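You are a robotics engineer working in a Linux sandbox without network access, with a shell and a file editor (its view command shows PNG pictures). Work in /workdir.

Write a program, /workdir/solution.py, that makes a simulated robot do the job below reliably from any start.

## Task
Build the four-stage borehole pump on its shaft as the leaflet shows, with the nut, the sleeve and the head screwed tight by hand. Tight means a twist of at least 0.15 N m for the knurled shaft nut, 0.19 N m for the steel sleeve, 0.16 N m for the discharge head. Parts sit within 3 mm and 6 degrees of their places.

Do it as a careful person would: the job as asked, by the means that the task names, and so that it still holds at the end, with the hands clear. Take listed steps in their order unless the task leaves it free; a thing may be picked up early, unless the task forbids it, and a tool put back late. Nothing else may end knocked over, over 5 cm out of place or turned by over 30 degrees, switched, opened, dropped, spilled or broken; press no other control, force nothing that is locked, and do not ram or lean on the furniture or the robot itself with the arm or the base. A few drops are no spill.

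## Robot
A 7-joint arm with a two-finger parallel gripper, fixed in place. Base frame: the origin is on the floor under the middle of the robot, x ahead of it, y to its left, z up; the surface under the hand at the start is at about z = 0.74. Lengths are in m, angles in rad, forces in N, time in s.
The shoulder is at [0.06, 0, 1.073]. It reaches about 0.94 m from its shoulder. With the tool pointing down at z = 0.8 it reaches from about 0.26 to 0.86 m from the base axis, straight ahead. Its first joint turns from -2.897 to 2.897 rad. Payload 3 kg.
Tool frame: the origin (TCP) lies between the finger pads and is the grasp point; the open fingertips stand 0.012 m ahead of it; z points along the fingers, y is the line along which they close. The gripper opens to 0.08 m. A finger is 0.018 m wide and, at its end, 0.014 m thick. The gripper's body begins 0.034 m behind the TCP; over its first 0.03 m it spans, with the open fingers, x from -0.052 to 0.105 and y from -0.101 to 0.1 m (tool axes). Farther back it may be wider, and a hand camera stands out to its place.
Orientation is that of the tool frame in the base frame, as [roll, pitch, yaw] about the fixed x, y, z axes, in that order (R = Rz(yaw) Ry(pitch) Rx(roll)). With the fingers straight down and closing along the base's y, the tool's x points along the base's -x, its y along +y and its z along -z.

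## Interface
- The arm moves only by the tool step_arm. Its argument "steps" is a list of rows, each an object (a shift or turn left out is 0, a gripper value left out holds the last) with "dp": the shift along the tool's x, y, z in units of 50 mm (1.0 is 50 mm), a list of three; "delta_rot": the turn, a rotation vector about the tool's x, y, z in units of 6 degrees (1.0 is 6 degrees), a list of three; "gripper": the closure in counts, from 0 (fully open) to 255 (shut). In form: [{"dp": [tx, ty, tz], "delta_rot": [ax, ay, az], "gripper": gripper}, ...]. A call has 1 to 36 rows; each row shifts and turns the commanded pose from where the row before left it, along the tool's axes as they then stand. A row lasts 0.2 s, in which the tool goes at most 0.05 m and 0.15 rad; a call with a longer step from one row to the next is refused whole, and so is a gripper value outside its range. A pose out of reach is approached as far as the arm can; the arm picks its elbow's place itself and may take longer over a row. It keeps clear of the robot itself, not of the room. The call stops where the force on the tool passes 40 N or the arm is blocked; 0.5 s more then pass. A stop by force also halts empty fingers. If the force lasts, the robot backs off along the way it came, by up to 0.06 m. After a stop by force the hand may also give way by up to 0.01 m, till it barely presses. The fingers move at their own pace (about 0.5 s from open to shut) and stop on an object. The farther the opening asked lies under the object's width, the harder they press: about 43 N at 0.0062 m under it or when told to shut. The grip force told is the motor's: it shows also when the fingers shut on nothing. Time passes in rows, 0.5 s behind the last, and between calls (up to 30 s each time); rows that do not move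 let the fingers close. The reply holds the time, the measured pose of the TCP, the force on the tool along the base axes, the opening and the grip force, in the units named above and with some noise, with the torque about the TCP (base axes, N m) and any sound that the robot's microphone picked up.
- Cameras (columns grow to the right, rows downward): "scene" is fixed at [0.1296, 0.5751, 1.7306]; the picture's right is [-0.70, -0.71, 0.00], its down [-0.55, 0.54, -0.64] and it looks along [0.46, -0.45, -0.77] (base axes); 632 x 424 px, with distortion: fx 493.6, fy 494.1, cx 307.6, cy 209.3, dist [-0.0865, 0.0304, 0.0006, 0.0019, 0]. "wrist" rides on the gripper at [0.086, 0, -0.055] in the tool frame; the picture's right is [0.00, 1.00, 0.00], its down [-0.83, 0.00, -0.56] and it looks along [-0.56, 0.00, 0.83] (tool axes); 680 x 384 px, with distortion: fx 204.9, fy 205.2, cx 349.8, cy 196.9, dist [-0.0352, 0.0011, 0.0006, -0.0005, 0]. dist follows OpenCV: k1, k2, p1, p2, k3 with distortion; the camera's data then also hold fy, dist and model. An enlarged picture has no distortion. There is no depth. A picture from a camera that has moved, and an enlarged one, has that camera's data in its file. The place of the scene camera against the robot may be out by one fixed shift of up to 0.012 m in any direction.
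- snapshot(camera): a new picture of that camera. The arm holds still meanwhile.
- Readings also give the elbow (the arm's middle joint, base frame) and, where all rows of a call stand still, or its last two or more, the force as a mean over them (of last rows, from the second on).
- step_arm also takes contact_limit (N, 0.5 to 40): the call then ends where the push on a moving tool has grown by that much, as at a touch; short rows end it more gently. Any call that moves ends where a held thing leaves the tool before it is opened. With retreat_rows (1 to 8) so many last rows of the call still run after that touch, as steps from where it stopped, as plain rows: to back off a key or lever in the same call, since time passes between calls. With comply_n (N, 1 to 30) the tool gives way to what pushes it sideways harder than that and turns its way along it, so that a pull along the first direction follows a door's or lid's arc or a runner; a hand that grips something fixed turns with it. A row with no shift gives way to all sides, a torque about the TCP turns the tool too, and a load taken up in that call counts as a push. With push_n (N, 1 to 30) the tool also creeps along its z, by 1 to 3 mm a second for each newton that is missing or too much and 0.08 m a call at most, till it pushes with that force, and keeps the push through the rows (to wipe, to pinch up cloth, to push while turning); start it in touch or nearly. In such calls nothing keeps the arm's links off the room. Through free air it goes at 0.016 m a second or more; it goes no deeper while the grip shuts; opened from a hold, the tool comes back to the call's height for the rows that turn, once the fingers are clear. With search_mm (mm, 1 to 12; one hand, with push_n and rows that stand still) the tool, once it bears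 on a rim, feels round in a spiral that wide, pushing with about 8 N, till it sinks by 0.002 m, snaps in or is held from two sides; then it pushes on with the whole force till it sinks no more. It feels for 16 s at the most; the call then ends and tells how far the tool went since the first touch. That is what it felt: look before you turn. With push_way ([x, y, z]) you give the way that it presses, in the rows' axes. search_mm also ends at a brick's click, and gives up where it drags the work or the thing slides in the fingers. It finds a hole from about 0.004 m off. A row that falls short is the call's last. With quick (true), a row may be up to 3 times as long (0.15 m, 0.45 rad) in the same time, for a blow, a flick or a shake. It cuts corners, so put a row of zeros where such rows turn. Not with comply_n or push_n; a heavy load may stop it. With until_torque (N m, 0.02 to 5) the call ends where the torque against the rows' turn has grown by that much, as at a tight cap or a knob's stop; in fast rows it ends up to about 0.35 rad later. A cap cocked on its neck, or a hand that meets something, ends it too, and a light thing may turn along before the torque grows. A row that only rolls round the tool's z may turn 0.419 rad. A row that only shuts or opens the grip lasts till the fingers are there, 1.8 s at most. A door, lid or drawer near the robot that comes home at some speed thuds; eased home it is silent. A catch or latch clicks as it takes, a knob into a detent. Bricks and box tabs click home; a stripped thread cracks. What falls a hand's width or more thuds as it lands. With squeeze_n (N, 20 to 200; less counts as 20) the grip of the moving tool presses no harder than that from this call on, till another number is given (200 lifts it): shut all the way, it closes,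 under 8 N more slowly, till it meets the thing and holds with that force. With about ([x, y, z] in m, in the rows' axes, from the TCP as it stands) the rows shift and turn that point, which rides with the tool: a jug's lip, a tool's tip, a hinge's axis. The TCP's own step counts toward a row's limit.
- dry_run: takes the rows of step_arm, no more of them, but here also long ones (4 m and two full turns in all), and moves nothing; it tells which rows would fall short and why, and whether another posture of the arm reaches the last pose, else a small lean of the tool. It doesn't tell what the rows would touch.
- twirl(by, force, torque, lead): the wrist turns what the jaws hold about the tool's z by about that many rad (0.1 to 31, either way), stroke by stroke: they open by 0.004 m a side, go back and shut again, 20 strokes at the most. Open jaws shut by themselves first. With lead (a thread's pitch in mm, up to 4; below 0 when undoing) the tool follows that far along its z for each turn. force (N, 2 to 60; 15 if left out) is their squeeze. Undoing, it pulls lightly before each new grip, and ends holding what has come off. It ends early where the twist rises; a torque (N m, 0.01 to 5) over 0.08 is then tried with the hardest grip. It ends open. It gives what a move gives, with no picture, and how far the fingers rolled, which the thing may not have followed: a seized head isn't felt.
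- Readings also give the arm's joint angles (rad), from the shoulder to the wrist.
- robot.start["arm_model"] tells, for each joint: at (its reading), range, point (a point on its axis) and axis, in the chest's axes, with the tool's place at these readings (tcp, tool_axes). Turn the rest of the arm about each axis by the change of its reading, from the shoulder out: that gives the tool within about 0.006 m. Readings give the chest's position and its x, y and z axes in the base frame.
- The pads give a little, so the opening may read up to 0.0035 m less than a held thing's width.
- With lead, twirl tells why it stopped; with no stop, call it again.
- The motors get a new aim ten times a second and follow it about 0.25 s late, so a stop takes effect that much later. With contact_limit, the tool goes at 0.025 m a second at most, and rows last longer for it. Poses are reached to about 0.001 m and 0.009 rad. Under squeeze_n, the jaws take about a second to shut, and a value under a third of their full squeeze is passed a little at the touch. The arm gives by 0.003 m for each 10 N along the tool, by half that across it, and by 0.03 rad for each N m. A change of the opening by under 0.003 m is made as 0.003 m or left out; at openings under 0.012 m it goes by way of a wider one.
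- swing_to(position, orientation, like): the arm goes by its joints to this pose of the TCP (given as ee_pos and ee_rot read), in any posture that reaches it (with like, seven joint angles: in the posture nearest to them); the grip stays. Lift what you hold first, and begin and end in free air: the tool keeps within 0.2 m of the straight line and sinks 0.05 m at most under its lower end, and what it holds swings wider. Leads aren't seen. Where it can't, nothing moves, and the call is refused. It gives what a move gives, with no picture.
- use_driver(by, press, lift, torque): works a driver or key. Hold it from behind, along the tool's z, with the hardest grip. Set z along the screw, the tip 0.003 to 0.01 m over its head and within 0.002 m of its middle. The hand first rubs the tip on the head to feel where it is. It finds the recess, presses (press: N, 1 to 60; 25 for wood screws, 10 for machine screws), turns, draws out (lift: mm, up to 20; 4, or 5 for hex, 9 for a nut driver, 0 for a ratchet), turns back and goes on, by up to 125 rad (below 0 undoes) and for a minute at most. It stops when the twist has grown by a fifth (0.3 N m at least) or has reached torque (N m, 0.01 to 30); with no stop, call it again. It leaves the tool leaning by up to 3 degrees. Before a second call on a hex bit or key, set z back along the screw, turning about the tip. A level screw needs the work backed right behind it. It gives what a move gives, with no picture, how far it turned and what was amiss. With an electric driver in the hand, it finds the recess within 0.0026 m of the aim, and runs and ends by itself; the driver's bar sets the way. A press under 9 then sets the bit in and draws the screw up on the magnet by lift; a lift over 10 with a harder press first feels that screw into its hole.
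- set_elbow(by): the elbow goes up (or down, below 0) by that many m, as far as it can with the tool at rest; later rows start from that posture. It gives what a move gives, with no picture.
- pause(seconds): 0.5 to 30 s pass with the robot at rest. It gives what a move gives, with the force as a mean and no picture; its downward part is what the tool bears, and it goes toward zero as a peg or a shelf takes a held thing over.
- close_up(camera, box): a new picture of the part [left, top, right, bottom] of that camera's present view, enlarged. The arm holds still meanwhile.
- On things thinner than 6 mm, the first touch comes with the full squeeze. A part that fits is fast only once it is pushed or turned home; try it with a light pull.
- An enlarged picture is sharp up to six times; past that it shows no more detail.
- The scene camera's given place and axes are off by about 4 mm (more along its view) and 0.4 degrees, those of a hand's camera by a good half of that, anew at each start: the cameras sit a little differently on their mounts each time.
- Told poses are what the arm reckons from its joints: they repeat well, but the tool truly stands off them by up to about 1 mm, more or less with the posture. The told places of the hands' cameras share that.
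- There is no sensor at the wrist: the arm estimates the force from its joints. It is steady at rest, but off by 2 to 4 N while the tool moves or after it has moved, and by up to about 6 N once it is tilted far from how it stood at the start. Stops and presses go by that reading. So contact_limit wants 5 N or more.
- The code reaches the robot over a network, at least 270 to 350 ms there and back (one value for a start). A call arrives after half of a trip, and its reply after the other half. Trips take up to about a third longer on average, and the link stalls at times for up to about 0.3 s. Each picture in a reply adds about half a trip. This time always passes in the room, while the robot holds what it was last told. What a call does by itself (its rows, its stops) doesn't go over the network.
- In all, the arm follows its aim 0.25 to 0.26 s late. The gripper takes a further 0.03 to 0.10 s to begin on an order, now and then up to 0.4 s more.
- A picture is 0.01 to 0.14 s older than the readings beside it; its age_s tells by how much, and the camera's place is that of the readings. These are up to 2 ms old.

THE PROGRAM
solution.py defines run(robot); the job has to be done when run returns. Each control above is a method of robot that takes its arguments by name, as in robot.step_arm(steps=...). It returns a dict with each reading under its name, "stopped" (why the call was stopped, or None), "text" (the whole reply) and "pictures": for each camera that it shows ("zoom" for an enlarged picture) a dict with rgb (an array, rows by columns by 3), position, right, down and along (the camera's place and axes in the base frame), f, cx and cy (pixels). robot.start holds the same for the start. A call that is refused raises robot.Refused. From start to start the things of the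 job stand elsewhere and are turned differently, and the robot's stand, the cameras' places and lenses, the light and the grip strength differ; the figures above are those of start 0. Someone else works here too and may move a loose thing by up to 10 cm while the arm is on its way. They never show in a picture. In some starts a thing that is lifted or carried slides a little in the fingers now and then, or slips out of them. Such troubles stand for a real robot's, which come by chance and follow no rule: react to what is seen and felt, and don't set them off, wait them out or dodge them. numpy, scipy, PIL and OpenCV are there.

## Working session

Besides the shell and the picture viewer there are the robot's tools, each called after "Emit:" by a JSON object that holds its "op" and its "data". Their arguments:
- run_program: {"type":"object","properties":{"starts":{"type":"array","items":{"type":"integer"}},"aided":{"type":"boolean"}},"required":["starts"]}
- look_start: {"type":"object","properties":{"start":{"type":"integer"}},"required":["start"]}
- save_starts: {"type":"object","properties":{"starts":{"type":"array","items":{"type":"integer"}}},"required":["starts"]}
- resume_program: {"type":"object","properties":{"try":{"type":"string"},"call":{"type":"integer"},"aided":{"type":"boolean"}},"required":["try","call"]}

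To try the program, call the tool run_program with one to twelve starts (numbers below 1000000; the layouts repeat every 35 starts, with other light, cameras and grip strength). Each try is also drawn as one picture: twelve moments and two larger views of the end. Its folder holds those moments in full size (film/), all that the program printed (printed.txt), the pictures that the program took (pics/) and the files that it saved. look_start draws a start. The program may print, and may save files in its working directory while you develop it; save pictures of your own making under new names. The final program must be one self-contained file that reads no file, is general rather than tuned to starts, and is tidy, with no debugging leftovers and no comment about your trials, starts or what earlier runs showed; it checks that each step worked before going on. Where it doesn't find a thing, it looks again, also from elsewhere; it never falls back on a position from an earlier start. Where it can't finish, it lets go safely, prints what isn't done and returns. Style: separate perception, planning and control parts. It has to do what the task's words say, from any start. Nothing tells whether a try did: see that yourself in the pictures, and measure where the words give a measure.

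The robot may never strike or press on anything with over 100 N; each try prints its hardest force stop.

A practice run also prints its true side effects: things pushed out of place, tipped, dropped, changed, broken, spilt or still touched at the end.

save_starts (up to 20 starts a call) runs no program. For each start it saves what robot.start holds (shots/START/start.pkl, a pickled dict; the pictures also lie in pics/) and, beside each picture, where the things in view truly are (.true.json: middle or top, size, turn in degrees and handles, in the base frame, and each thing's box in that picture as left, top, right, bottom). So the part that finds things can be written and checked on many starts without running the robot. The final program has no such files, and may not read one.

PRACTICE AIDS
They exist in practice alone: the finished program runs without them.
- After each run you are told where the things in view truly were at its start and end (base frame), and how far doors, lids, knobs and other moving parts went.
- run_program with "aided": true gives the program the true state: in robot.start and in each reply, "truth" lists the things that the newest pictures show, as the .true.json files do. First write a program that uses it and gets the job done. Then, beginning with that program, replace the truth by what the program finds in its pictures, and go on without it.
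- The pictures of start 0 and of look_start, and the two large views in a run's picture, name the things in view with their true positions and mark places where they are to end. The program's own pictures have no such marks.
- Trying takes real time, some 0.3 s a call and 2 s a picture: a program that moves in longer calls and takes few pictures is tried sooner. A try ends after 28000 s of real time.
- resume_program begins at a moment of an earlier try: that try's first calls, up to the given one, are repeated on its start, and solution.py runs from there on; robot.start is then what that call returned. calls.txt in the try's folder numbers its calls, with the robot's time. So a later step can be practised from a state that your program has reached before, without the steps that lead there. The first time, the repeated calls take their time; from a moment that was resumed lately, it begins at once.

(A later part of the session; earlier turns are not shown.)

```bash
cd /workdir && cat dev/src/10_head.py dev/src/20_shapes.py dev/src/70_arm.py
```

```text
"""Builds the four-stage borehole pump on its shaft.

Parts of the program:
  shapes      what the parts look like and how they are held
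  perception  colour survey of the bench, edge fits of single parts, camera calibration
  planning    reach, clearance, choice of grasps and of free places
  control     arm motions
  job         the steps of the leaflet, each checked before the next
"""
from dataclasses import dataclass, field

import cv2
import numpy as np
from scipy.spatial.transform import Rotation

MM = 1e-3
DEG = np.pi / 180
TABLE_Z = 0.74
UP = np.array([0.0, 0.0, 1.0])
SHOULDER = np.array([0.06, 0.0, 1.073])


class Trouble(Exception):
    """A step did not work."""


def rot(vector):
    return Rotation.from_rotvec(vector).as_matrix()


def rotvec(matrix):
    return Rotation.from_matrix(matrix).as_rotvec()


def rot_z(angle):
    return rot([0, 0, angle])


def unit(v):
    return v / np.maximum(np.linalg.norm(v, axis=-1, keepdims=True), 1e-12)


def wrap(angle, period=2 * np.pi):
    return (angle + period / 2) % period - period / 2


def level(angle):
    """The horizontal unit vector with this heading."""
    return np.array([np.cos(angle), np.sin(angle), 0.0])


def heading(v):
    return np.arctan2(v[1], v[0])


def gap(a, b):
    """Horizontal distance."""
    return float(np.hypot(a[0] - b[0], a[1] - b[1]))


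def lean_of(R):
    """Angle between a frame's z axis and the vertical."""
    return float(np.arccos(np.clip(R[2, 2], -1, 1)))


@dataclass
class Pose:
    p: np.ndarray
    R: np.ndarray = field(default_factory=lambda: np.eye(3))

    def __matmul__(self, other):
        return Pose(self.p + self.R @ other.p, self.R @ other.R)

    def inverse(self):
        return Pose(-self.R.T @ self.p, self.R.T)

    def apply(self, points):
        return points @ self.R.T + self.p

    def shifted(self, by):
        return Pose(self.p + by, self.R)

    def at_height(self, z):
        return Pose(np.array([self.p[0], self.p[1], z]), self.R)


# ======================================================================================
# Shapes (sizes in mm, z up from the foot; a polygon's radius is taken across its flats)
# ======================================================================================

def rim(radius, z, sides=0, centre=(0, 0), turn=0.0):
    """Points and tangents of a level circle, or of a polygon with a corner at `turn`."""
    count = 12 * int(np.clip(radius / 3, 3, 8))
    a = (np.arange(count) + 0.5) / count * 2 * np.pi
    normal = (np.floor(a * sides / (2 * np.pi)) + 0.5) * 2 * np.pi / sides if sides else a
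    r = radius / np.cos(a - normal)
    a, normal = a + turn, normal + turn
    points = np.c_[centre[0] + r * np.cos(a), centre[1] + r * np.sin(a), np.full(count, z)]
    return points * MM, np.c_[-np.sin(normal), np.cos(normal), np.zeros(count)]


def line(a, b, count):
    a, b = np.array(a, float), np.array(b, float)
    share = (np.arange(count)[:, None] + 0.5) / count
    return (a + share * (b - a)) * MM, np.tile(unit(b - a), (count, 1))


def hex_ridges(r0, z0, r1, z1, count):
    corners = [level(k * 60 * DEG) / np.cos(30 * DEG) for k in range(6)]
    return [line(c * r0 + z0 * UP, c * r1 + z1 * UP, count) for c in corners]


class Shape:
    """A stack of bodies (z0, z1, r0, r1, sides), less bores, with the edges that show."""

    def __init__(self, bodies, edges, bores=()):
        self.bodies, self.bores = bodies, bores
        self.points = np.vstack([e[0] for e in edges])
        self.tangents = np.vstack([e[1] for e in edges])
        self.height = max(b[1] for b in bodies) * MM
        self.radius = max(max(b[2:4]) for b in bodies) * MM

    @staticmethod
    def _within(points, bodies, margin):
        x, y, z = np.moveaxis(points / MM, -1, 0)
        distance, angle = np.hypot(x, y), np.arctan2(y, x)
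        found = np.zeros(z.shape, bool)
        for z0, z1, r0, r1, sides in bodies:
            reach = distance
            if sides:
                corner = np.pi / 4 if sides == 4 else 0.0
                reach = distance * np.cos((angle - corner) % (2 * np.pi / sides) - np.pi / sides)
            found |= (z > z0 + margin / 2) & (z < z1 - margin / 2) & (
                reach < r0 + (r1 - r0) * (z - z0) / (z1 - z0) - margin)
        return found

    def contains(self, points):
        return self._within(points, self.bodies, 0.2) & ~self._within(points, self.bores, -0.2)

    def visible_edges(self, eye):
        """Points and tangents of the edges and flanks seen from `eye` (the shape's frame)."""
        edges = [(self.points, self.tangents)]
        distance = np.hypot(*eye[:2]) / MM
        for z0, z1, r0, r1, sides in self.bodies:
            if not sides and r0 == r1 and z1 - z0 > 5 and distance > 1.2 * r0:
                for side in (-1, 1):
                    foot = r0 * level(heading(eye) + side * np.arccos(r0 / distance))
                    edges.append(line(foot + z0 * UP, foot + z1 * UP, int(min(z1 - z0, 60) / 1.5)))
        points, tangents = (np.vstack(e) for e in zip(*edges))
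        steps = np.geomspace(0.7 * MM, 2 * self.radius + self.height, 36)
        rays = points[:, None] + unit(eye - points)[:, None] * steps[:, None]
        seen = ~self.contains(rays).any(axis=1)
        return points[seen], tangents[seen]


IMPELLER_SHAPE = Shape(
    [(0, 1.8, 20, 20, 0), (0, 21.8, 6.9, 6.9, 6)],
    [rim(20, 1.6), rim(6.9, 21.8, 6), rim(4.15, 21.8, 6), *hex_ridges(6.9, 11, 6.9, 21.5, 6)],
    [(0, 22, 4.15, 4.15, 6)])
BOWL_SHAPE = Shape(
    [(0, 21, 25, 25, 0), (20, 22, 26, 24, 0)],
    [rim(24.9, 0.4), rim(24.9, 21.2), rim(21.3, 22.1), rim(8.4, 22.1), rim(10.8, 22.1)],
    [(0, 22, 8.4, 8.4, 0)])
BUSH_SHAPE = Shape(
    [(0, 11.8, 8.4, 8.4, 0)],
    [rim(8.4, 0.5), rim(8.4, 11.6), rim(4.8, 11.7)],
    [(0, 12, 4.8, 4.8, 0)])
NUT_SHAPE = Shape(
    [(0, 12, 10.7, 10.7, 0)],
    [rim(10.6, 0.6), rim(10.7, 11.9), rim(3.3, 12)],
    [(0, 12, 3.2, 3.2, 0)])
SEAT_SHAPE = Shape(
    [(0, 35.5, 25, 25, 0), (34, 37, 26.5, 23.5, 0)],
    [rim(25, 0.3), rim(24.9, 35.6), rim(10.2, 36.2)],
    [(0, 37, 10.2, 10.2, 0)])
VALVE_SHAPE = Shape(
    [(0, 6, 9.5, 9.5, 0), (5.5, 7.8, 16, 16, 0), (7, 22.6, 7, 7, 0), (22, 24, 7.4, 6, 0)],
    [rim(16, 5.6), rim(15.9, 7.8), rim(6.9, 22.6), rim(6, 24)])
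HEAD_SHAPE = Shape(
    [(0, 8, 25.5, 25.5, 0), (7, 13.6, 27.9, 27.9, 0), (13, 19, 28.8, 20, 0),
     (12, 36.6, 18.5, 18.5, 6), (35, 38.4, 19.8, 17, 6)],
    [rim(27.9, 8), rim(27.9, 13.6), rim(18.5, 36.6, 6), rim(16.9, 38.5, 6), rim(11.1, 38.2),
     *hex_ridges(18.5, 20, 18.5, 36.6, 8)],
    [(0, 39, 11.1, 11.1, 0)])
SLEEVE_SHAPE = Shape(
    [(0, 141, 28, 28, 0)],
    [rim(28, 0), rim(26, 0), rim(28, 141), rim(26, 141)],
    [(0, 141, 26, 26, 0)])

BOLTS = [(x, y) for x in (-46, 46) for y in (-46, 46)]
STAND_SHAPE = Shape(
    [(0, 6.5, 55, 55, 4), (6, 17, 36, 36, 0), (15, 45, 28, 28, 0), (44, 51.5, 25.5, 25.5, 0),
     (52, 152, 4.3, 4.3, 0)],
    [rim(55, 6.5, 4, turn=45 * DEG), rim(28, 45), rim(24, 53), rim(2, 165),
     *(rim(4.6, 10.5, centre=b) for b in BOLTS)])
SHAFT_SHAPE = Shape(
    [(53, 150.7, 4, 4, 6), (150, 153.4, 4.3, 2.95, 6), (153, 164, 3, 3, 0)],
    [rim(4, 150.7, 6), rim(2.95, 153.4, 6), *hex_ridges(4, 150.7, 2.95, 153.4, 4),
     *hex_ridges(4, 115, 4, 150.7, 10)])
SHAFT_TOP = TABLE_Z + 165 * MM


@dataclass(frozen=True)
class Kind:
    """A sort of part. It is gripped `grip_height` over its foot, where it is `width` wide."""
    name: str
    shape: Shape
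    colour: str
    grip_height: float
    width: float
    hexagon: bool = False
    squeeze: float = 30


IMPELLER = Kind("stage impeller", IMPELLER_SHAPE, "pale", 24 * MM, 14 * MM, hexagon=True)
BOWL = Kind("diffuser bowl", BOWL_SHAPE, "dark", 22 * MM, 50 * MM)
BUSH = Kind("shaft bush", BUSH_SHAPE, "red", 15 * MM, 17 * MM)
NUT = Kind("shaft nut", NUT_SHAPE, "brass", 15 * MM, 22 * MM)
SEAT = Kind("valve seat", SEAT_SHAPE, "blue", 36 * MM, 50 * MM)
VALVE = Kind("check valve", VALVE_SHAPE, "yellow", 25 * MM, 14 * MM)
SLEEVE = Kind("steel sleeve", SLEEVE_SHAPE, "steel", 136 * MM, 56 * MM, squeeze=200)
HEAD = Kind("discharge head", HEAD_SHAPE, "brass", 36 * MM, 37 * MM, hexagon=True)


@dataclass(eq=False)
class Thing:
    """A loose part; its pose is that of the middle of its foot."""
    kind: Kind
    pose: Pose

    @property
    def centre(self):
        return self.pose.apply(UP * self.kind.shape.height / 2)

    @property
    def upright(self):
        return lean_of(self.pose.R) < 15 * DEG


def standing_at(point, yaw=0.0):
    return Pose(np.array([point[0], point[1], TABLE_Z]), rot_z(yaw))


def lying_at(shape, point, yaw):
    """A round shape on its side, its middle over `point` and its axis heading `yaw`."""
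    centre = np.array([point[0], point[1], TABLE_Z + shape.radius])
    return Pose(centre - level(yaw) * shape.height / 2, rot_z(yaw) @ rot([0, np.pi / 2, 0]))


# ======================================================================================
# Control
# ======================================================================================

ROW_SHIFT, ROW_TURN = 0.042, 0.135
ROWS_PER_CALL = 36


def path_between(start, goal, pace):
    """Poses, one a row, that ease the tool from one set of arm terms to another."""
    probes = [tool_pose(*terms) for terms in np.linspace(start, goal, 9)]
    steps = [a.inverse() @ b for a, b in zip(probes, probes[1:])]
    length = 8 / pace * max(max(np.linalg.norm(s.p) / ROW_SHIFT, np.linalg.norm(rotvec(s.R)) / ROW_TURN)
                            for s in steps)
    count = 1 if length < 0.25 else int(length) + 3
    speeds = np.minimum(np.minimum(np.arange(count) + 1, count - np.arange(count)), 3)
    return [tool_pose(*(start + (goal - start) * share)) for share in np.cumsum(speeds) / speeds.sum()]


def gripper_counts(opening):
    return int(round(np.clip(255 * (1 - opening / 0.08), 0, 255)))


class Arm:
    """Moves the tool, works the fingers and takes pictures with the wrist camera."""

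    def __init__(self, robot):
        self.robot = robot
        self.mount = np.zeros(6)
        self.held_width = None
        self._read(robot.start)
        self._lens = View(robot.snapshot(camera="wrist")["pictures"]["wrist"])
        self._lens_pose = self.pose

    def _read(self, reply):
        self.pose = Pose(np.array(reply["ee_pos"]), Rotation.from_euler("xyz", reply["ee_rot"]).as_matrix())
        self.opening, self.stopped = reply["opening"], reply["stopped"]
        self.force = np.array(reply["force"])
        self.terms = arm_terms(self.pose)
        last_joint = reply["joint angles"][6]
        self.terms[5] = wrap(self.terms[5] + last_joint) - last_joint
        self.reply = reply  #dbg
        if self.stopped or reply.get("heard"): log("   !", self.stopped, reply.get("heard"), self.pose.p, self.force, self.opening)  #dbg
        if self.held_width and self.opening < 0.6 * self.held_width:
            self.held_width = None
            raise Trouble("the part slipped out of the fingers")

    @property
    def roll(self):
        return self.terms[5]

    def _follow(self, goals, pace=1.0, opening=None, **options):
        poses, terms = [self.pose], self.terms
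        for goal in goals:
            poses += path_between(terms, arm_terms(goal), pace)
            terms = arm_terms(goal)
        steps = [a.inverse() @ b for a, b in zip(poses, poses[1:])]
        rows = [{"dp": (s.p / 0.05).tolist(), "delta_rot": (rotvec(s.R) / (6 * DEG)).tolist()} for s in steps]
        if opening is not None:
            rows[-min(len(rows), 6)]["gripper"] = gripper_counts(opening)
        for first in range(0, len(rows), ROWS_PER_CALL):
            self._read(self.robot.step_arm(steps=rows[first:first + ROWS_PER_CALL], **options))
            if self.stopped:
                break

    def is_at(self, goal, tolerance=0.006):
        miss = self.pose.inverse() @ goal
        return np.linalg.norm(miss.p) < tolerance and np.linalg.norm(rotvec(miss.R)) < 10 * tolerance

    def move(self, *goals, pace=1.0, opening=None):
        """Goes through these poses in free air."""
        self._follow(goals, pace, opening)
        if not self.stopped and not self.is_at(goals[-1]):
            self._follow(goals[-1:], pace)
        if self.stopped or not self.is_at(goals[-1]):
            raise Trouble(f"the arm did not get where it was sent ({self.stopped})")

    def travel(self, goal, height=TRAVEL_Z, opening=None):
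        """Goes up, across at a height that clears the bench, and down."""
        if gap(goal.p, self.pose.p) < 0.015 and np.abs(arm_terms(goal) - self.terms)[3:].max() < 0.1:
            return self.move(goal, opening=opening)
        if self.pose.p[2] < height - 0.005:
            self.move(self.pose.at_height(height))
        if goal.p[2] < height - 0.005:
            self.move(goal.at_height(height), opening=opening)
        self.move(goal, opening=opening)

    def settle(self, goal, tolerance=0.0004):
        """Goes to a pose and corrects the small miss that friction in the joints leaves."""
        for _ in range(5):
            self._follow([goal], pace=0.5)
            log("   settle", (self.pose.p - goal.p) / MM, rotvec(self.pose.R @ goal.R.T) / DEG)  #dbg
            if self.stopped or (gap(self.pose.p, goal.p) < tolerance and self.is_at(goal, 0.0012)):
                break

    def feel(self, goal, limit=10):
        """Goes slowly towards a pose and stops at a touch; tells whether it got there."""
        self._follow([goal], pace=0.4, contact_limit=limit)
        log("   feel", (self.pose.p - goal.p) / MM, self.force)  #dbg
        return self.is_at(goal, 0.0025)

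    def grip(self, kind):
        """Shuts the fingers; tells whether they hold something as wide as this kind of part."""
        self._read(self.robot.step_arm(steps=[{"gripper": 255}], squeeze_n=kind.squeeze))
        log("   grip", self.opening, self.reply["finger_force"])  #dbg
        widest = kind.width / np.cos(30 * DEG) if kind.hexagon else kind.width
        if kind.width - 0.004 < self.opening < widest + 0.003:
            self.held_width = kind.width
        return self.held_width is not None

    def release(self, margin=0.016):
        self.held_width = None
        self._read(self.robot.step_arm(steps=[{"gripper": gripper_counts(self.opening + margin)}]))

    def twirl(self, **options):
        self.held_width = None
        self._read(self.robot.twirl(**options))
        log("   twirl", self.pose.p, self.reply["text"].split("\n")[-4:])  #dbg
        return self.stopped or ""

    def snapshot(self):
        picture = self.robot.snapshot(camera="wrist")["pictures"]["wrist"]
        return View(picture, self.mount, hand_screen(self.pose, self.opening))

    def close_up(self, point, radius):
        """An enlarged picture of what lies within `radius` of a point."""
        ball = point + radius * np.vstack([np.eye(3), -np.eye(3)])
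        pixels = self._lens.project((self._lens_pose @ self.pose.inverse()).apply(ball))
        size = self._lens.size
        extent = size * np.clip((np.ptp(pixels, axis=0) / size).max(), 1 / 6, 1)
        corner = np.clip(pixels.mean(axis=0) - extent / 2, 0, size - extent)
        box = [int(v) for v in (*corner, *(corner + extent))]
        picture = self.robot.close_up(camera="wrist", box=box)["pictures"]["zoom"]
        return View(picture, self.mount, hand_screen(self.pose, self.opening))
```

```bash
cd /workdir && cat dev/src/30_fit.py dev/src/35_hand.py dev/src/50_measure.py dev/src/60_plan.py
```

```text
# ======================================================================================
# Perception: cameras and edge fits
# ======================================================================================

class View:
    """A picture with its camera. `mount` corrects the camera's told place and axes;
    `screen` tells which base-frame points the robot's own hand hides from it."""

    def __init__(self, picture, mount=np.zeros(6), screen=None):
        self.rgb = picture["rgb"]
        self.size = np.array(self.rgb.shape[1::-1])
        self.told = Pose(np.array(picture["position"], float),
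                         np.array([picture[k] for k in ("right", "down", "along")], float).T)
        self.focal = np.array([picture["f"], picture.get("fy", picture["f"])], float)
        self.centre = np.array([picture["cx"], picture["cy"]], float)
        self.dist = np.array(picture.get("dist", np.zeros(5)), float)
        self.screen = screen
        self._gradients = {}
        self.set_mount(mount)

    def set_mount(self, mount):
        self.pose = self.told @ Pose(mount[:3], rot(mount[3:]))

    def project(self, points):
        """Pixels of base-frame points; points behind the camera fall far outside."""
        local = (points - self.pose.p) @ self.pose.R
        x, y = np.moveaxis(local[..., :2] / np.maximum(local[..., 2:], 1e-4), -1, 0)
        if self.dist.any():
            k1, k2, p1, p2, k3 = self.dist
            r2 = np.minimum(x * x + y * y, 6.0)
            k = 1 + r2 * (k1 + r2 * (k2 + r2 * k3))
            x, y = (x * k + 2 * p1 * x * y + p2 * (r2 + 2 * x * x),
                    y * k + p1 * (r2 + 2 * y * y) + 2 * p2 * x * y)
        return self.centre + self.focal * np.stack([x, y], axis=-1)

    def in_frame(self, pixels, margin=2):
        return ((pixels >= margin) & (pixels <= self.size - 1 - margin)).all(axis=-1)

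    def shows(self, points):
        shown = self.in_frame(self.project(points))
        return shown & ~self.screen(points) if self.screen else shown

    def scale_at(self, point):
        """Pixels per metre."""
        return self.focal[0] / max((point - self.pose.p) @ self.pose.R[:, 2], 0.01)

    def normals(self, points, tangents):
        along = unit(self.project(points + tangents * 1e-4) - self.project(points))
        return along[..., ::-1] * [1, -1]

    def contrast(self, pixels, normals, blur):
        """Strength of the edges at these pixels, across the given normals."""
        if blur not in self._gradients:
            smooth = cv2.GaussianBlur(np.log(self.rgb.astype(np.float32) + 20), (0, 0), blur)
            self._gradients[blur] = [cv2.Sobel(smooth, cv2.CV_32F, *d, scale=blur / 8)
                                     for d in ((1, 0), (0, 1))]
        gx, gy = (sample(g, pixels) for g in self._gradients[blur])
        return np.linalg.norm(gx * normals[..., :1] + gy * normals[..., 1:], axis=-1)


def sample(image, pixels):
    """Interpolated values of an image at an array of pixels (0 outside of it)."""
    flat = np.clip(pixels.reshape(-1, 2), -1e4, 1e4).astype(np.float32)
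    rows = -(-len(flat) // 1024)
    padded = np.resize(flat, (rows, 1024, 2))
    values = cv2.remap(image, padded, None, cv2.INTER_LINEAR)
    return values.reshape(rows * 1024, -1)[:len(flat)].reshape(pixels.shape[:-1] + image.shape[2:])


FAINT_EDGE, CLEAR_EDGE = 0.012, 0.06


def edges_in_view(view, shape, pose):
    points, tangents = shape.visible_edges(pose.inverse().apply(view.pose.p))
    shown = view.shows(pose.apply(points))
    return points[shown], tangents[shown]


def edge_scores(view, shape, pose, shifts, blur):
    """How well the shape's edges lie on the picture's, for each shift of the pose."""
    points, tangents = edges_in_view(view, shape, pose)
    if len(points) < 20:
        return np.zeros(len(shifts))
    keep = slice(None, None, max(1, len(points) // 120))
    points, tangents = pose.apply(points[keep]), tangents[keep] @ pose.R.T
    normals = view.normals(points, tangents)
    pixels = view.project(points + np.asarray(shifts)[:, None])
    along = view.contrast(pixels, normals[:, ::-1] * [1, -1], blur)
    across = view.contrast(pixels, normals, blur)
    return (np.minimum(across, CLEAR_EDGE) / CLEAR_EDGE * (across > 1.5 * along)).mean(axis=1)


def nearest_edges(view, pixels, normals, width):
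    """Offsets along the normals to the edges near these pixels, and the edges' weights."""
    offsets = np.linspace(-width, width, int(4 * width) + 1)
    profile = view.contrast(pixels[:, None] + normals[:, None] * offsets[:, None], normals[:, None], 1.0)
    middle = profile[:, 1:-1]
    peak = (middle >= profile[:, :-2]) & (middle > profile[:, 2:]) & (middle > FAINT_EDGE)
    merit = peak * np.sqrt(middle) * np.exp(-(offsets[1:-1] / width) ** 2)
    row, best = np.arange(len(pixels)), merit.argmax(axis=1)
    left, top, right = (profile[row, best + k] for k in range(3))
    finer = 0.5 * (left - right) / np.minimum(left - 2 * top + right, -1e-9)
    found = offsets[best + 1] + np.clip(finer, -0.5, 0.5) * (offsets[1] - offsets[0])
    return found, peak[row, best] * np.minimum(top / CLEAR_EDGE, 1.0)


def fit_edges(views, shape, place, start, spread, widths=(8, 5, 3, 2.5)):
    """Adjusts the numbers `start` till the shape at the pose `place(numbers)` lies on the
    edges in the views. `spread` tells how far each number may be expected to be off.
    Returns the adjusted numbers."""
    start, spread = np.array(start, float), np.array(spread, float)
    numbers = start.copy()
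    for width in widths:
        pose = place(numbers)
        edges = [edges_in_view(v, shape, pose) for v in views]
        if sum(len(points) for points, _ in edges) < 30:
            break

        def pixels_at(trial):
            placed = place(trial)
            return [v.project(placed.apply(points)) for v, (points, _) in zip(views, edges)]

        for _ in range(3):
            pose = place(numbers)
            normals = [v.normals(pose.apply(p), t @ pose.R.T) for v, (p, t) in zip(views, edges)]
            pixels = pixels_at(numbers)
            hits = [nearest_edges(v, px, n, width) for v, px, n in zip(views, pixels, normals) if len(px)]
            misses, weights = (np.concatenate(h) for h in zip(*hits))
            slopes = np.array([
                ((np.vstack(pixels_at(numbers + step)) - np.vstack(pixels)) * np.vstack(normals)).sum(axis=1)
                for step in np.diag(spread * 1e-3)]).T / 1e-3
            change = np.zeros(len(numbers))
            for _ in range(4):
                trust = 0.2 * weights / (1 + ((misses - slopes @ change) / (0.3 * width)) ** 2)
                change = np.linalg.solve(slopes.T @ (slopes * trust[:, None]) + np.eye(len(numbers)),
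                                         slopes.T @ (trust * misses) - (numbers - start) / spread)
            numbers = numbers + change * spread
    return numbers




WRIST_CAMERA = np.array([0.086, 0.0, -0.055])


def hand_screen(tool, opening):
    """A test for which points the hand's body and fingers hide from the wrist camera."""
    def hidden(points):
        ray = tool.inverse().apply(points) - WRIST_CAMERA
        covered = -ray[..., 0] > 2.6 * ray[..., 2]
        for face in (0.011, 0.0, -0.011):
            share = (face - WRIST_CAMERA[0]) / np.minimum(ray[..., 0], -1e-6)
            out = np.abs(ray[..., 1]) * share - opening / 2
            ahead = WRIST_CAMERA[2] + ray[..., 2] * share
            covered |= (share < 1) & (ahead < 0.013) & (out > -0.001) & (
                out < 0.017 + np.clip(-ahead * 0.7, 0, 0.015))
        return covered
    return hidden


# ======================================================================================
# Perception: exact poses from enlarged pictures
# ======================================================================================

GOOD_FIT = 0.6
NO_SHIFT = np.zeros((1, 3))


def fit_quality(views, shape, pose):
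    return float(np.mean([edge_scores(v, shape, pose, NO_SHIFT, 1.5)[0] for v in views]))


def best_shifts(view, shape, poses, shifts, blur):
    """Each pose at its best shift, the best of them first."""
    scored = []
    for pose in poses:
        scores = edge_scores(view, shape, pose, shifts, blur)
        scored.append((scores.max(), pose.shifted(shifts[scores.argmax()])))
    return [pose for _, pose in sorted(scored, key=lambda s: -s[0])]


def refine(view, shape, guesses, spread, axes=np.eye(3), pivot=None):
    """Fits the shape, starting from each guess; returns the best pose and its quality.
    `spread` holds three shifts along and three turns about `axes`, through `pivot`."""
    results = []
    for guess in guesses:
        frame = Pose(guess.apply(UP * shape.height / 2) if pivot is None else pivot, axes)
        local = frame.inverse() @ guess

        def place(numbers):
            return frame @ Pose(numbers[:3], rot(numbers[3:])) @ local

        pose = place(fit_edges([view], shape, place, np.zeros(6), np.maximum(spread, 1e-6)))
        results.append((pose, fit_quality([view], shape, pose)))
    return max(results, key=lambda r: r[1])


def turned(pose, angles):
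    return [pose @ Pose(np.zeros(3), rot_z(a)) for a in angles]


def locate_stand(view, rough):
    """The stand's pose near a rough place, and the quality of the fit."""
    step = 2.5 / view.scale_at(rough)
    guesses = best_shifts(view, STAND_SHAPE, turned(standing_at(rough), np.arange(0, 90, 5) * DEG),
                          square_grid(0.025, step), 2.5)
    return refine(view, STAND_SHAPE, guesses[:2], [0.003, 0.003, 0, 0, 0, 0.05])


def calibrate(views, stand):
    """From views all round the stand: its exact pose, and how the camera sits on the hand."""
    def place(numbers):
        for view in views:
            view.set_mount(numbers[3:])
        return standing_at(numbers, numbers[2])

    numbers = fit_edges(views, STAND_SHAPE, place, [*stand.p[:2], heading(stand.R[:, 0]), *np.zeros(6)],
                        [0.005, 0.005, 0.05, *[0.003] * 3, *[0.004] * 3], widths=(12, 12, 8, 5, 3, 2.5))
    stand = place(numbers)
    return stand, numbers[3:], fit_quality(views, STAND_SHAPE, stand)


def shaft_yaw(views, stand):
    """The heading of a corner of the shaft's hexagon."""
    yaws = np.arange(0, 60, 2) * DEG
    scores = [fit_quality(views, SHAFT_SHAPE, standing_at(stand.p, yaw)) for yaw in yaws]
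    return fit_edges(views, SHAFT_SHAPE, lambda n: standing_at(stand.p, n[0]),
                     [yaws[np.argmax(scores)]], [0.05], widths=(3, 2.5))[0]


def locate_on_bench(view, thing, reach):
    """The thing's pose within `reach` of where it is believed to be, and the fit's quality."""
    shape = thing.kind.shape
    shifts = square_grid(reach, max(2.5 / view.scale_at(thing.centre), reach / 50))
    if not thing.upright:
        middle = Pose(thing.centre)
        poses = [middle @ Pose(np.zeros(3), rot_z(a)) @ middle.inverse() @ thing.pose
                 for a in np.arange(-9, 10, 3) * DEG]
    else:
        poses = turned(thing.pose, np.arange(-30, 30, 10) * DEG if thing.kind.hexagon else [0])
    spin = 0.1 if thing.kind.hexagon or not thing.upright else 0
    return refine(view, shape, best_shifts(view, shape, poses, shifts, 2.5)[:3], [0.003, 0.003, 0, 0, 0, spin])


def locate_in_hand(view, tool, thing):
    """The pose of a held thing, which may have slid or pivoted between the pads."""
    shape = thing.kind.shape
    local = tool.inverse() @ thing.pose
    poses = [tool @ Pose(np.zeros(3), rot([0, a, 0])) @ local for a in np.arange(-20, 21, 4) * DEG]
    shifts = square_grid(0.012, 0.0007)[:, [0, 2, 1]] @ tool.R.T
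    guesses = [thing.pose] + best_shifts(view, shape, poses, shifts, 3.0)[:3]
    spin = 0.04 if thing.kind.hexagon else 0
    return refine(view, shape, guesses, [0.002, 0.0007, 0.002, 0.004, 0.03, spin], tool.R, tool.p)


def locate_on_pump(view, kind, axis, lowest, highest):
    """The pose of a part on the pump's axis, its foot between these heights, and the quality."""
    shape = kind.shape
    poses = turned(axis.at_height(0), np.arange(0, 60 if kind is HEAD else 1, 6) * DEG)
    shifts = np.arange(lowest, highest, 0.0005)[:, None] * UP
    return refine(view, shape, best_shifts(view, shape, poses, shifts, 2.0)[:2],
                  [0.0003, 0.0003, 0.002, 0.02, 0.02, 0.05 if kind.hexagon else 0])


# ======================================================================================
# Planning: reach, clearance, grasps, free places
# ======================================================================================

DOWN = np.diag([-1.0, 1.0, -1.0])
ROLL_RANGE = (-1.75, 3.3)
WRIST_REACH = 0.714
TRAVEL_Z = 1.0
END_GRIP = 17 * MM


def tool_pose(bearing, radius, z, tilt_x=0.0, tilt_y=0.0, roll=0.0):
    """A tool pose in the arm's own terms: its place about the shoulder's vertical, its tilt
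    about the outward and the sideways axis, and its roll (0: camera towards the robot)."""
    return Pose(np.array([*(SHOULDER + radius * level(bearing))[:2], z]),
                rot_z(bearing) @ rot([tilt_x, tilt_y, 0]) @ rot_z(roll) @ DOWN)


def arm_terms(pose):
    """The inverse of tool_pose."""
    bearing = heading(pose.p - SHOULDER)
    R = rot_z(-bearing) @ pose.R @ DOWN
    tilt = unit(np.cross(UP, R[:, 2])) * lean_of(R)
    middle = np.mean(ROLL_RANGE)
    roll = middle + wrap(heading((rot(-tilt) @ R)[:, 0]) - middle)
    return np.array([bearing, gap(pose.p, SHOULDER), pose.p[2], tilt[0], tilt[1], roll])


def tool_over(point, z, roll=0.0):
    """The tool pointing down over a point, or as near to that as the arm reaches."""
    return tool_pose(heading(point - SHOULDER), np.clip(gap(point, SHOULDER), 0.32, 0.75), z, roll=roll)


def within_reach(pose):
    _, radius, _, _, _, roll = arm_terms(pose)
    flange = pose.p - 0.2072 * pose.R[:, 2] - SHOULDER
    along = flange @ pose.R[:, 2]
    stretch = np.hypot(along, np.linalg.norm(flange - along * pose.R[:, 2]) - 0.088)
    return (stretch < WRIST_REACH and min(radius, gap(flange, np.zeros(2))) > 0.25
            and ROLL_RANGE[0] < roll < ROLL_RANGE[1])


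def box_points(low, high):
    """Points on the faces of a box, about a centimetre apart."""
    axes = [np.linspace(a, b, int((b - a) / 0.012) + 2) for a, b in zip(low, high)]
    grid = np.stack(np.meshgrid(*axes), axis=-1).reshape(-1, 3)
    return grid[(np.isclose(grid, low) | np.isclose(grid, high)).any(axis=1)]


BODY_POINTS = np.vstack([
    box_points([-0.027, -0.102, -0.055], [0.027, 0.102, -0.034]),
    box_points([-0.032, -0.102, -0.105], [0.032, 0.102, -0.06])[::2],
    box_points([0.07, -0.018, -0.085], [0.107, 0.018, -0.046]),
    box_points([0.035, -0.006, -0.11], [0.07, 0.006, -0.075]),
    box_points([-0.053, -0.03, -0.085], [-0.03, 0.03, -0.046]),
    *(prism(Pose(-z * UP), 0.068, 0, sides=12) for z in (0.13, 0.17, 0.21, 0.25, 0.29))])


def finger_points(opening):
    section = [(0, 0.012), (0.007, 0.012), (0.014, 0.012), (0.015, 0.003), (0.017, -0.006),
               (0.023, -0.014), (0.028, -0.023), (0, 0), (0, -0.01)]
    return np.array([[x, side * (opening / 2 + y), z]
                     for y, z in section for x in (-0.009, 0, 0.009) for side in (-1, 1)])


def distance_to_cylinder(points, pose, radius, height):
    x, y, z = ((points - pose.p) @ pose.R).T
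    out, beyond = np.hypot(x, y) - radius, np.maximum(z - height, -z)
    return (np.hypot(np.maximum(out, 0), np.maximum(beyond, 0)) + np.minimum(np.maximum(out, beyond), 0)).min()


def distance_to_thing(points, thing):
    return distance_to_cylinder(points, thing.pose, thing.kind.shape.radius, thing.kind.shape.height)


def clearance(bench, points, but=None):
    """The least distance from these points to the stand, the leaflet and the loose parts."""
    x, y, z = bench.stand.inverse().apply(points).T
    distances = [np.max([np.abs(x) - 0.055, np.abs(y) - 0.055, z - 0.011], axis=0).min(),
                 distance_to_cylinder(points, bench.stand, 0.036, 0.017),
                 distance_to_cylinder(points, bench.stand, 0.029, bench.stack_top - TABLE_Z),
                 distance_to_cylinder(points, bench.stand, 0.011, SHAFT_TOP - TABLE_Z)]
    if bench.leaflet:
        x, y, z = bench.leaflet.inverse().apply(points).T
        face = (z * LEAFLET_DEPTH - x * LEAFLET_HEIGHT) / np.hypot(LEAFLET_DEPTH, LEAFLET_HEIGHT)
        distances.append(np.max([face, np.abs(y) - LEAFLET_HALF_WIDTH, z - LEAFLET_HEIGHT], axis=0).min() - 0.008)
    middle = points.mean(axis=0)
    return min(distances + [distance_to_thing(points, t) for t in bench.things
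                            if t is not but and gap(t.centre, middle) < 0.35])


def hand_room(bench, tool, opening, thing):
    """The room that the hand has at this pose, about a thing; 0 where it would touch."""
    body, fingers = tool.apply(BODY_POINTS), tool.apply(finger_points(opening))
    if min(fingers[:, 2].min() - 0.002, body[:, 2].min() - 0.004) < TABLE_Z:
        return 0.0
    if distance_to_thing(body, thing) < 0.002:
        return 0.0
    return clearance(bench, np.vstack([body, fingers]), but=thing)


@dataclass
class Grasp:
    """A way to take a thing. Unless it is `fit`, it only serves to put the thing elsewhere."""
    tool: Pose
    opening: float
    fit: bool


def approach_frames(axis, first_heading, tilt):
    """Tool orientations with this tilt whose fingers close across the axis."""
    for way in first_heading + np.arange(0, 360, 15) * DEG:
        z = np.sin(tilt) * level(way) - np.cos(tilt) * UP
        y = np.cross(axis, z)
        upright = np.linalg.norm(y) < 0.02
        y = level(way + np.pi / 2) if upright else unit(y)
        for side in (1,) if upright else (1, -1):
            yield np.array([np.cross(side * y, z), side * y, z]).T
        if tilt == 0 and not upright:
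            return


def grasp_choices(thing, tilt):
    """Tool poses with this tilt that take the thing, and whether each is fit for the job."""
    kind, axis = thing.kind, thing.pose.R[:, 2]
    if thing.upright:
        for R in approach_frames(UP, heading(thing.pose.R[:, 0]), tilt):
            on_flats = abs(wrap(heading(thing.pose.R.T @ np.cross(R[:, 1], UP)), 60 * DEG)) < 2 * DEG
            height = kind.grip_height + (3 * MM * np.sin(2 * tilt) if kind.width < 0.03 else 0)
            yield Pose(thing.pose.apply(height * UP), R), tilt == 0 and (on_flats or not kind.hexagon)
    else:
        end = kind.shape.height / 2 - END_GRIP
        for R in approach_frames(axis, heading(axis), tilt):
            for along in (-end, -end / 2, 0, end / 2, end):
                back = -R[:, 2] * (0.002 + 0.018 * abs(R[2, 1]))
                yield (Pose(thing.centre + along * axis + back, R),
                       tilt == 0 and along * (R[:, 0] @ axis) > 0.9 * end)


def plan_grasps(bench, thing, roll):
    """The grasps that the arm reaches with the hand clear, the best first."""
    rated = []
    for tilt in (0, 0.1, 0.2, 0.3, 0.4, 0.5, 0.6, 0.7, 0.8):
        for tool, fit in grasp_choices(thing, tilt):
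            if not (within_reach(tool) and within_reach(tool.at_height(TRAVEL_Z))):
                continue
            for margin in (0.018, 0.010):
                opening = thing.kind.width + margin
                room = hand_room(bench, tool, opening, thing)
                if room > 0.003:
                    cost = (2 * (not fit) + 2 * tilt + 0.1 * abs(arm_terms(tool)[5] - roll)
                            + 120 * max(0.016 - room, 0) + 40 * (0.018 - margin)
                            + (0 if fit or thing.upright else 8 * gap(tool.p, thing.centre)))
                    rated.append((cost, Grasp(tool, opening, fit)))
        if rated and min(cost for cost, _ in rated) < 2.4 + 2 * tilt:
            break
    return [grasp for _, grasp in sorted(rated, key=lambda r: r[0])]


def free_places(bench, radii, near):
    """Bare places on the bench, the roomiest and nearest first."""
    away = heading(bench.stand.p - SHOULDER)
    places = np.array([tool_pose(away + a, r, TABLE_Z).p for r in radii for a in np.arange(-60, 61, 3) * DEG])
    rated = []
    for place, inside in zip(places, bench.edge_distance(places)):
        room = min(clearance(bench, place + np.outer([0.02, 0.1], UP)), inside - 0.03,
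                   gap(place, bench.stand.p) - 0.1)
        if room > 0.04:
            rated.append((gap(place, near) + 6 * max(0.13 - room, 0), place))
    return [place for _, place in sorted(rated, key=lambda r: r[0])]


def resting_tool(place, resting, held):
    """The tool pose that rests a held thing over this place as `resting` would at the origin."""
    return Pose(place, rot_z(heading(place - SHOULDER))) @ resting @ held.inverse()


def plan_set_down(bench, kind, held, restings, radii, near):
    """A tool pose that puts a held thing on a free place in one of the given attitudes."""
    for place in free_places(bench, radii, near):
        for resting in restings:
            tool = resting_tool(place, resting, held)
            thing = Thing(kind, tool @ held)
            if not (within_reach(tool) and within_reach(tool.at_height(TRAVEL_Z))):
                continue
            outline = prism(thing.pose, kind.shape.radius, kind.shape.height)
            wrist = tool.apply(-0.25 * UP)
            if (hand_room(bench, tool, kind.width + 0.018, thing) > 0.015
                    and clearance(bench, outline) > 0.025 and bench.edge_distance(wrist[None])[0] > 0):
                return tool
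    raise Trouble(f"no free place for the {kind.name}")


def plan_mounting(axis, kind, held, roll):
    """The pose of the part on the pump's axis for which the tool needs to roll least."""
    step = 60 if kind is IMPELLER else 10
    poses = turned(axis, np.arange(0, 360, step) * DEG)
    wanted = np.clip(roll, -0.9, 2.4)
    return min(poses, key=lambda pose: abs(arm_terms(pose @ held.inverse())[5] - wanted))
```

```bash
cd /workdir && cat dev/src/40_survey.py dev/dbg.py dev/build.py && python3 dev/build.py dev
```

```text
# ======================================================================================
# Perception: colour survey of the bench
# ======================================================================================

def tones(rgb):
    """Per pixel, in logarithms: red over green, blue over green, brightness."""
    log = cv2.GaussianBlur(np.log(rgb.astype(np.float32) + 8), (0, 0), 0.7)
    return np.dstack([log[..., 0] - log[..., 1], log[..., 2] - log[..., 1], log.mean(axis=2)])


def colour_masks(tone):
    """Sorts tones, taken relative to the bench top's, into the colours of the job."""
    red, blue, bright = np.moveaxis(tone, -1, 0)
    grey = (red + blue > 0.065) & (np.abs(red - 0.07) < 0.12) & (np.abs(blue - 0.1) < 0.14)
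    warm = (blue < -0.2) & (red > 0.08) & (red < 0.6)
    return {"bench": (np.hypot(red, blue) < 0.05) & (bright > -0.7) & (bright < 0.45),
            "red": (red > 0.4) & (blue > -0.3),
            "blue": blue - red > 0.6,
            "brass": warm,
            "yellow": warm & (blue < -0.7) & (bright > -0.3),
            "grey": grey | (bright > 0.55) | (bright < -1.2),
            "dark": grey & (bright < -0.25) & (blue > red),
            "pale": grey & (bright > -0.35) & (red > blue + 0.02),
            "steel": grey & (bright > -0.25) & (red < blue + 0.025) | (bright > 0.65)}


def disc(radius):
    return cv2.getStructuringElement(cv2.MORPH_ELLIPSE, (int(radius) * 2 + 1,) * 2)


def mean_under(kernel, values):
    return cv2.filter2D(values.astype(np.float32), -1, kernel / np.float32(kernel.sum()),
                        borderType=cv2.BORDER_CONSTANT)


def grown(mask, radius):
    return cv2.dilate(mask.astype(np.uint8), disc(radius)) > 0


def square_grid(half, step):
    axis = np.arange(-round(half / step), round(half / step) + 1) * step
    return np.array([[x, y, 0] for x in axis for y in axis])


def prism(pose, radius, height, sides=16, turn=0.0):
    ring = [radius * level(turn + 2 * np.pi * k / sides) for k in range(sides)]
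    return pose.apply(np.array([p + z * UP for p in ring for z in (0, height)]))


class Patch:
    """A square piece of the bench as one view shows it, redrawn as if from straight above."""
    CELL = 2 * MM
    HEIGHT = TABLE_Z + 10 * MM

    def __init__(self, view, centre, half):
        self.view = view
        axis = np.arange(-half, half, self.CELL)
        x, y = np.meshgrid(centre[0] + axis, centre[1] + axis, indexing="ij")
        self.points = np.dstack([x, y, np.full(x.shape, self.HEIGHT)])
        self.in_view = view.shows(self.points)
        tone = sample(tones(view.rgb), view.project(self.points))
        tone -= self._bench_tone(tone)
        for _ in range(2):
            bare = (colour_masks(tone)["bench"] & self.in_view).astype(np.float32)
            tone -= cv2.GaussianBlur(tone * bare[..., None], (0, 0), 20) / (
                cv2.GaussianBlur(bare, (0, 0), 20)[..., None] + 0.02)
        self.masks = {name: mask & self.in_view for name, mask in colour_masks(tone).items()}
        self.masks["open"] = self.in_view.copy()

    def _bench_tone(self, tone):
        """The commonest tone among the greenest third of the patch."""
        values = tone[self.in_view] if self.in_view.any() else np.zeros((1, 3), np.float32)
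        values = values[::max(1, len(values) // 20000)]
        tint = values[:, :2].max(axis=1)
        common = np.median(values[tint <= np.percentile(tint, 35)], axis=0)
        for _ in range(4):
            alike = np.hypot(*(values - common)[:, :2].T) < 0.04
            common = np.median(values[alike], axis=0) if alike.any() else common
        return common

    def cells_of(self, points):
        """The cells (row, column) in which these points are seen."""
        eye = self.view.pose.p
        depth = np.maximum(eye[2] - points[..., 2:], 0.02)
        shadow = eye + (points - eye) * (eye[2] - self.HEIGHT) / depth
        return np.round((shadow - self.points[0, 0])[..., :2] / self.CELL).astype(np.int32)

    def point_at(self, cell, z):
        """The point at height z that is seen in this cell."""
        eye = self.view.pose.p
        point = self.points[0, 0] + np.array([cell[0], cell[1], 0]) * self.CELL
        return eye + (point - eye) * (eye[2] - z) / (eye[2] - self.HEIGHT)

    def cover_of(self, corners):
        """The cells that the convex body with these corners covers in the view."""
        hull = cv2.convexHull(np.ascontiguousarray(self.cells_of(corners)[:, ::-1]))
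        return cv2.fillConvexPoly(np.zeros(self.in_view.shape, np.uint8), hull, 1) > 0

    def blank(self, cells):
        for mask in self.masks.values():
            mask &= ~cells

    def blank_surroundings(self):
        """Leaves out what is not bench top and is too large for a part or runs out of view."""
        other = cv2.morphologyEx((self.masks["open"] & ~self.masks["bench"]).astype(np.uint8),
                                 cv2.MORPH_OPEN, disc(2))
        count, labels, stats, _ = cv2.connectedComponentsWithStats(other)
        unwanted = np.hypot(stats[:, 2], stats[:, 3]) * self.CELL > 0.4
        unwanted[np.unique(labels[grown(~np.pad(self.in_view[1:-1, 1:-1], 1), 3)])] = True
        unwanted[0] = False
        self.blank(grown(unwanted[labels], 2))

    def spots(self, colour, radius, least):
        """The cells in which a round spot of this colour and size lies, the best first."""
        mask, radius = self.masks[colour], radius / self.CELL
        ring = disc(1.35 * radius + 5)
        ring -= np.pad(disc(1.35 * radius + 1), 4)
        score = cv2.GaussianBlur(mean_under(disc(radius), mask) - 0.8 * mean_under(ring, mask), (0, 0), 1.5)
        cells = np.argwhere((score == cv2.dilate(score, disc(radius))) & (score > least))
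        return sorted(cells, key=lambda cell: -score[tuple(cell)])


def find_stand(patch):
    """The rough place of a blue plate with a brass middle; None if there is none."""
    blue, brass = patch.masks["blue"], patch.masks["brass"]
    score = (np.minimum(mean_under(disc(30), blue), 0.5) * np.minimum(mean_under(disc(26), brass), 0.15)
             * mean_under(disc(28), blue | brass) * (mean_under(disc(70), patch.masks["bench"]) > 0.35))
    if score.max() < 0.015:
        return None
    return patch.point_at(np.unravel_index(score.argmax(), score.shape), TABLE_Z + 12 * MM)


LEAFLET_HALF_WIDTH, LEAFLET_DEPTH, LEAFLET_HEIGHT = 0.205, 0.145, 0.265


def leaflet_points(across, up):
    """Points of the leaflet's leaning face; its frame sits on its foot, x pointing backwards."""
    across, up = (g.ravel() for g in np.meshgrid(across, up))
    return np.c_[up * LEAFLET_DEPTH, across * LEAFLET_HALF_WIDTH, up * LEAFLET_HEIGHT]


def find_leaflet(views, stand):
    """The leaflet's pose, from the large pale sheet near the stand; None if there is none."""
    sheets = []
    for view in views:
        tone = tones(view.rgb)
        around = view.project(prism(stand, 0.11, 0, sides=90))
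        tone -= np.median(sample(tone, around[view.in_frame(around)]), axis=0)
        paper = (colour_masks(tone)["pale"] & (tone[..., 2] > 0.1)).astype(np.float32)
        sheets.append(cv2.GaussianBlur(paper, (0, 0), 1.5))
    foot = np.linspace(-0.9, 0.9, 9)
    inside = np.vstack([leaflet_points([-0.95, -0.5, 0, 0.5, 0.95], np.linspace(0.1, 0.95, 6)),
                        leaflet_points(foot, [0.035])])
    outside = np.vstack([leaflet_points([-1.07, 1.07], np.linspace(0.05, 0.9, 6)),
                         leaflet_points(foot, [0]) - [0.015, 0, 0]])

    def paper_share(points):
        return np.mean([sample(s, v.project(points)).mean(axis=1) for v, s in zip(views, sheets)], axis=0)

    def best_of(places, yaws):
        scores = np.array([paper_share(places[:, None] + inside @ rot_z(yaw).T)
                           - paper_share(places[:, None] + outside @ rot_z(yaw).T) for yaw in yaws])
        i, j = np.unravel_index(scores.argmax(), scores.shape)
        return scores[i, j], yaws[i], places[j]

    away = heading(stand.p - SHOULDER)
    score, yaw, place = best_of(stand.p + 0.25 * level(away) + square_grid(0.24, 0.016),
                                away + np.arange(-64, 65, 8) * DEG)
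    score, yaw, place = best_of(place + square_grid(0.03, 0.004), yaw + np.arange(-8, 9, 2) * DEG)
    return Pose(place, rot_z(yaw)) if score > 0.15 else None


def find_sleeve(patch):
    """The sleeve on its side, where its outline best covers steel; None if there is none."""
    steel, grey = patch.masks["steel"], patch.masks["grey"] | patch.masks["steel"]
    density = mean_under(disc(18), steel)
    if density.max() < 0.25:
        return None
    rough, reach = np.array(np.unravel_index(density.argmax(), density.shape)), 60
    place = patch.point_at(rough, TABLE_Z + SLEEVE_SHAPE.radius)

    def around(mask, half):
        return np.pad(mask, half)[rough[0]:rough[0] + 2 * half + 1, rough[1]:rough[1] + 2 * half + 1]

    steel, grey, bench = (around(m, 2 * reach) for m in (steel, grey, patch.masks["bench"]))
    best = (0.42, None)
    for yaw in np.arange(0, 180, 4) * DEG:
        pose = lying_at(SLEEVE_SHAPE, place, yaw)
        outline = around(patch.cover_of(prism(pose, SLEEVE_SHAPE.radius, SLEEVE_SHAPE.height)), reach)
        border = grown(outline, 5) & ~outline
        score = mean_under(outline, 0.3 * steel + 0.7 * grey - 0.3 * bench) - 0.3 * mean_under(border, grey)
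        cell = np.array(np.unravel_index(score.argmax(), score.shape))
        if score.max() > best[0]:
            centre = patch.point_at(rough + cell - 2 * reach, TABLE_Z + SLEEVE_SHAPE.radius)
            best = score.max(), Thing(SLEEVE, lying_at(SLEEVE_SHAPE, centre, yaw))
    return best[1]


def find_things(patch):
    """The loose parts in a patch, by colour and size. Each is blanked once it is found."""
    things = []

    def take(thing):
        shape = thing.kind.shape
        things.append(thing)
        patch.blank(grown(patch.cover_of(prism(thing.pose, shape.radius, shape.height)), 2))

    sleeve = find_sleeve(patch)
    if sleeve:
        take(sleeve)
    for kind, least in ((SEAT, 0.4), (VALVE, 0.48), (HEAD, 0.55), (BOWL, 0.4), (IMPELLER, 0.36),
                        (VALVE, 0.3), (NUT, 0.36), (BUSH, 0.33)):
        for cell in patch.spots(kind.colour, kind.shape.radius, least):
            if patch.masks["open"][tuple(cell)]:
                take(Thing(kind, standing_at(patch.point_at(cell, TABLE_Z + 0.45 * kind.shape.height))))
    return things


class Bench:
    """What is known of the bench: the stand, the leaflet, the loose parts, the bare top."""
    HALF = 0.66
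    STEEPEST_VIEW = 48 * DEG

    def __init__(self, stand, leaflet):
        self.stand, self.leaflet = stand, leaflet
        self.middle = stand.p.copy()
        self.stack_top = TABLE_Z + 53 * MM
        self.things = []
        self.top = None

    def update(self, view):
        """Takes in a wide view: adds what it shows and forgets what has left its place."""
        patch = Patch(view, self.middle, self.HALF)
        eye = view.pose.p
        steep = np.linalg.norm((patch.points - eye)[..., :2], axis=-1) < (
            (eye[2] - TABLE_Z) * np.tan(self.STEEPEST_VIEW))
        bare = patch.masks["bench"] & steep
        self.top = bare if self.top is None else self.top | bare
        self.things = [t for t in self.things if not self._is_bare(patch, bare, t)]

        patch.blank(patch.cover_of(prism(self.stand, 0.033, self.stack_top - TABLE_Z + 0.003)))
        patch.blank(patch.cover_of(prism(self.stand, 0.008, SHAFT_TOP - TABLE_Z + 0.003)))
        patch.masks["blue"] &= ~patch.cover_of(prism(self.stand, 0.086, 0.008, 4, 45 * DEG))
        if self.leaflet:
            patch.blank(patch.cover_of(self.leaflet.apply(np.vstack([
                leaflet_points([-1.05, 1.05], [-0.03, 1.03]), [[0.21, 0.215, 0], [0.21, -0.215, 0]]]))))
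        patch.blank_surroundings()
        for thing in find_things(patch):
            cell = np.clip(patch.cells_of(thing.centre), 0, len(steep) - 1)
            if steep[tuple(cell)]:
                self.note(thing)

    @staticmethod
    def _is_bare(patch, bare, thing):
        cover = patch.cover_of(prism(Pose(thing.centre), 0.6 * thing.kind.shape.radius, 0))
        return cover.any() and bare[cover].mean() > 0.7

    def note(self, thing):
        """Records a thing in place of any that were believed to be where it is."""
        self.things = [t for t in self.things if gap(t.centre, thing.centre) > 0.8 * (
            t.kind.shape.radius + thing.kind.shape.radius)] + [thing]

    def forget(self, thing):
        self.things = [t for t in self.things if t is not thing]

    def edge_distance(self, points):
        """How far these points lie inside the part of the bench top that has been seen."""
        solid = cv2.morphologyEx(np.pad(self.top, 60).astype(np.uint8), cv2.MORPH_CLOSE, disc(18))
        count, labels, stats, _ = cv2.connectedComponentsWithStats(1 - solid)
        solid |= (stats[:, cv2.CC_STAT_AREA] * Patch.CELL ** 2 < 0.05)[labels]
        depth = cv2.distanceTransform(solid, cv2.DIST_L2, 3) * Patch.CELL
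        return sample(depth, ((points - self.middle)[..., 1::-1] + self.HALF) / Patch.CELL + 60)


import pickle, traceback
np.set_printoptions(precision=4, suppress=True, linewidth=200)
CALLS = [0, 0.0, 0]
def log(*a):
    print("[%d %.0f p%d]" % tuple(CALLS), *[np.round(x, 2 if np.abs(x).max() > 1.3 else 4) if isinstance(x, (np.ndarray, np.floating)) else x for x in a])
class Counted:
    def __init__(s, r): s._r = r; s.start = r.start; s.Refused = r.Refused
    def __getattr__(s, n):
        def f(**k):
            CALLS[0] += 1
            r = getattr(s._r, n)(**k)
            CALLS[1] = r.get("time_s", CALLS[1]); CALLS[2] += len(r.get("pictures") or ())
            return r
        return f
def checkpoint(b, number):
    B = b.bench; pp = lambda p: p and (p.p, p.R)
    pickle.dump(dict(mount=b.arm.mount, axis=pp(b.axis), stand=pp(B.stand), leaflet=pp(B.leaflet), top=B.top, stack=B.stack_top, middle=B.middle,
                     things=[(t.kind.name, pp(t.pose)) for t in B.things], call=CALLS[0]), open("state%02d.pkl" % number, "wb"))
    log("STEP", number, STEPS[number].kind.name if number < len(STEPS) else "")
def restore(b, d):
    K = {s.kind.name: s.kind for s in STEPS}
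    b.arm.mount = d["mount"]; b.axis = Pose(*d["axis"]); b.bench = B = Bench(Pose(*d["stand"]), d["leaflet"] and Pose(*d["leaflet"]))
    B.top = d["top"]; B.stack_top = d["stack"]; B.middle = d["middle"]; B.things = [Thing(K[n], Pose(*p)) for n, p in d["things"]]
_run = run
def run(robot):
    try:
        if STATE:
            import base64, zlib
            d = pickle.loads(zlib.decompress(base64.b64decode(STATE))); CALLS[0] = d["call"]
            b = Builder(Counted(robot)); restore(b, d)
            if "experiment" in globals(): experiment(b)
            else:
                for number in range(FIRST, len(STEPS)):
                    checkpoint(b, number); b.complete(STEPS[number])
                b.arm.move(b.arm.pose.at_height(1.08))
        else: _run(Counted(robot))
    except Exception:
        print(traceback.format_exc()[-1200:])
    print("END", CALLS, " " * 2000)
# build.py final | dev [run step [experiment.py]]
import sys,glob,base64,zlib,pickle
src=''.join(open(f).read() for f in sorted(glob.glob('/workdir/dev/src/*.py')))
if sys.argv[1]=='final':
    src=''.join(l for l in src.splitlines(True) if not l.rstrip().endswith('#dbg'))
else:
    src+=open('/workdir/dev/dbg.py').read()
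    if len(sys.argv)>2:
        d=glob.glob('/workdir/runs/%03d_*'%int(sys.argv[2]))[0]; f=glob.glob(d+'/**/state%02d.pkl'%int(sys.argv[3]),recursive=True)[0]
        b=open(f,'rb').read(); print(d,'call',pickle.loads(b)['call'])
        src+='STATE=%r\nFIRST=%d\n'%(base64.b64encode(zlib.compress(b)),int(sys.argv[3]))
        if len(sys.argv)>4: src+=open(sys.argv[4]).read()
    else: src+='STATE=None\n'
compile(src,'solution.py','exec'); open('/workdir/solution.py','w').write(src)
```

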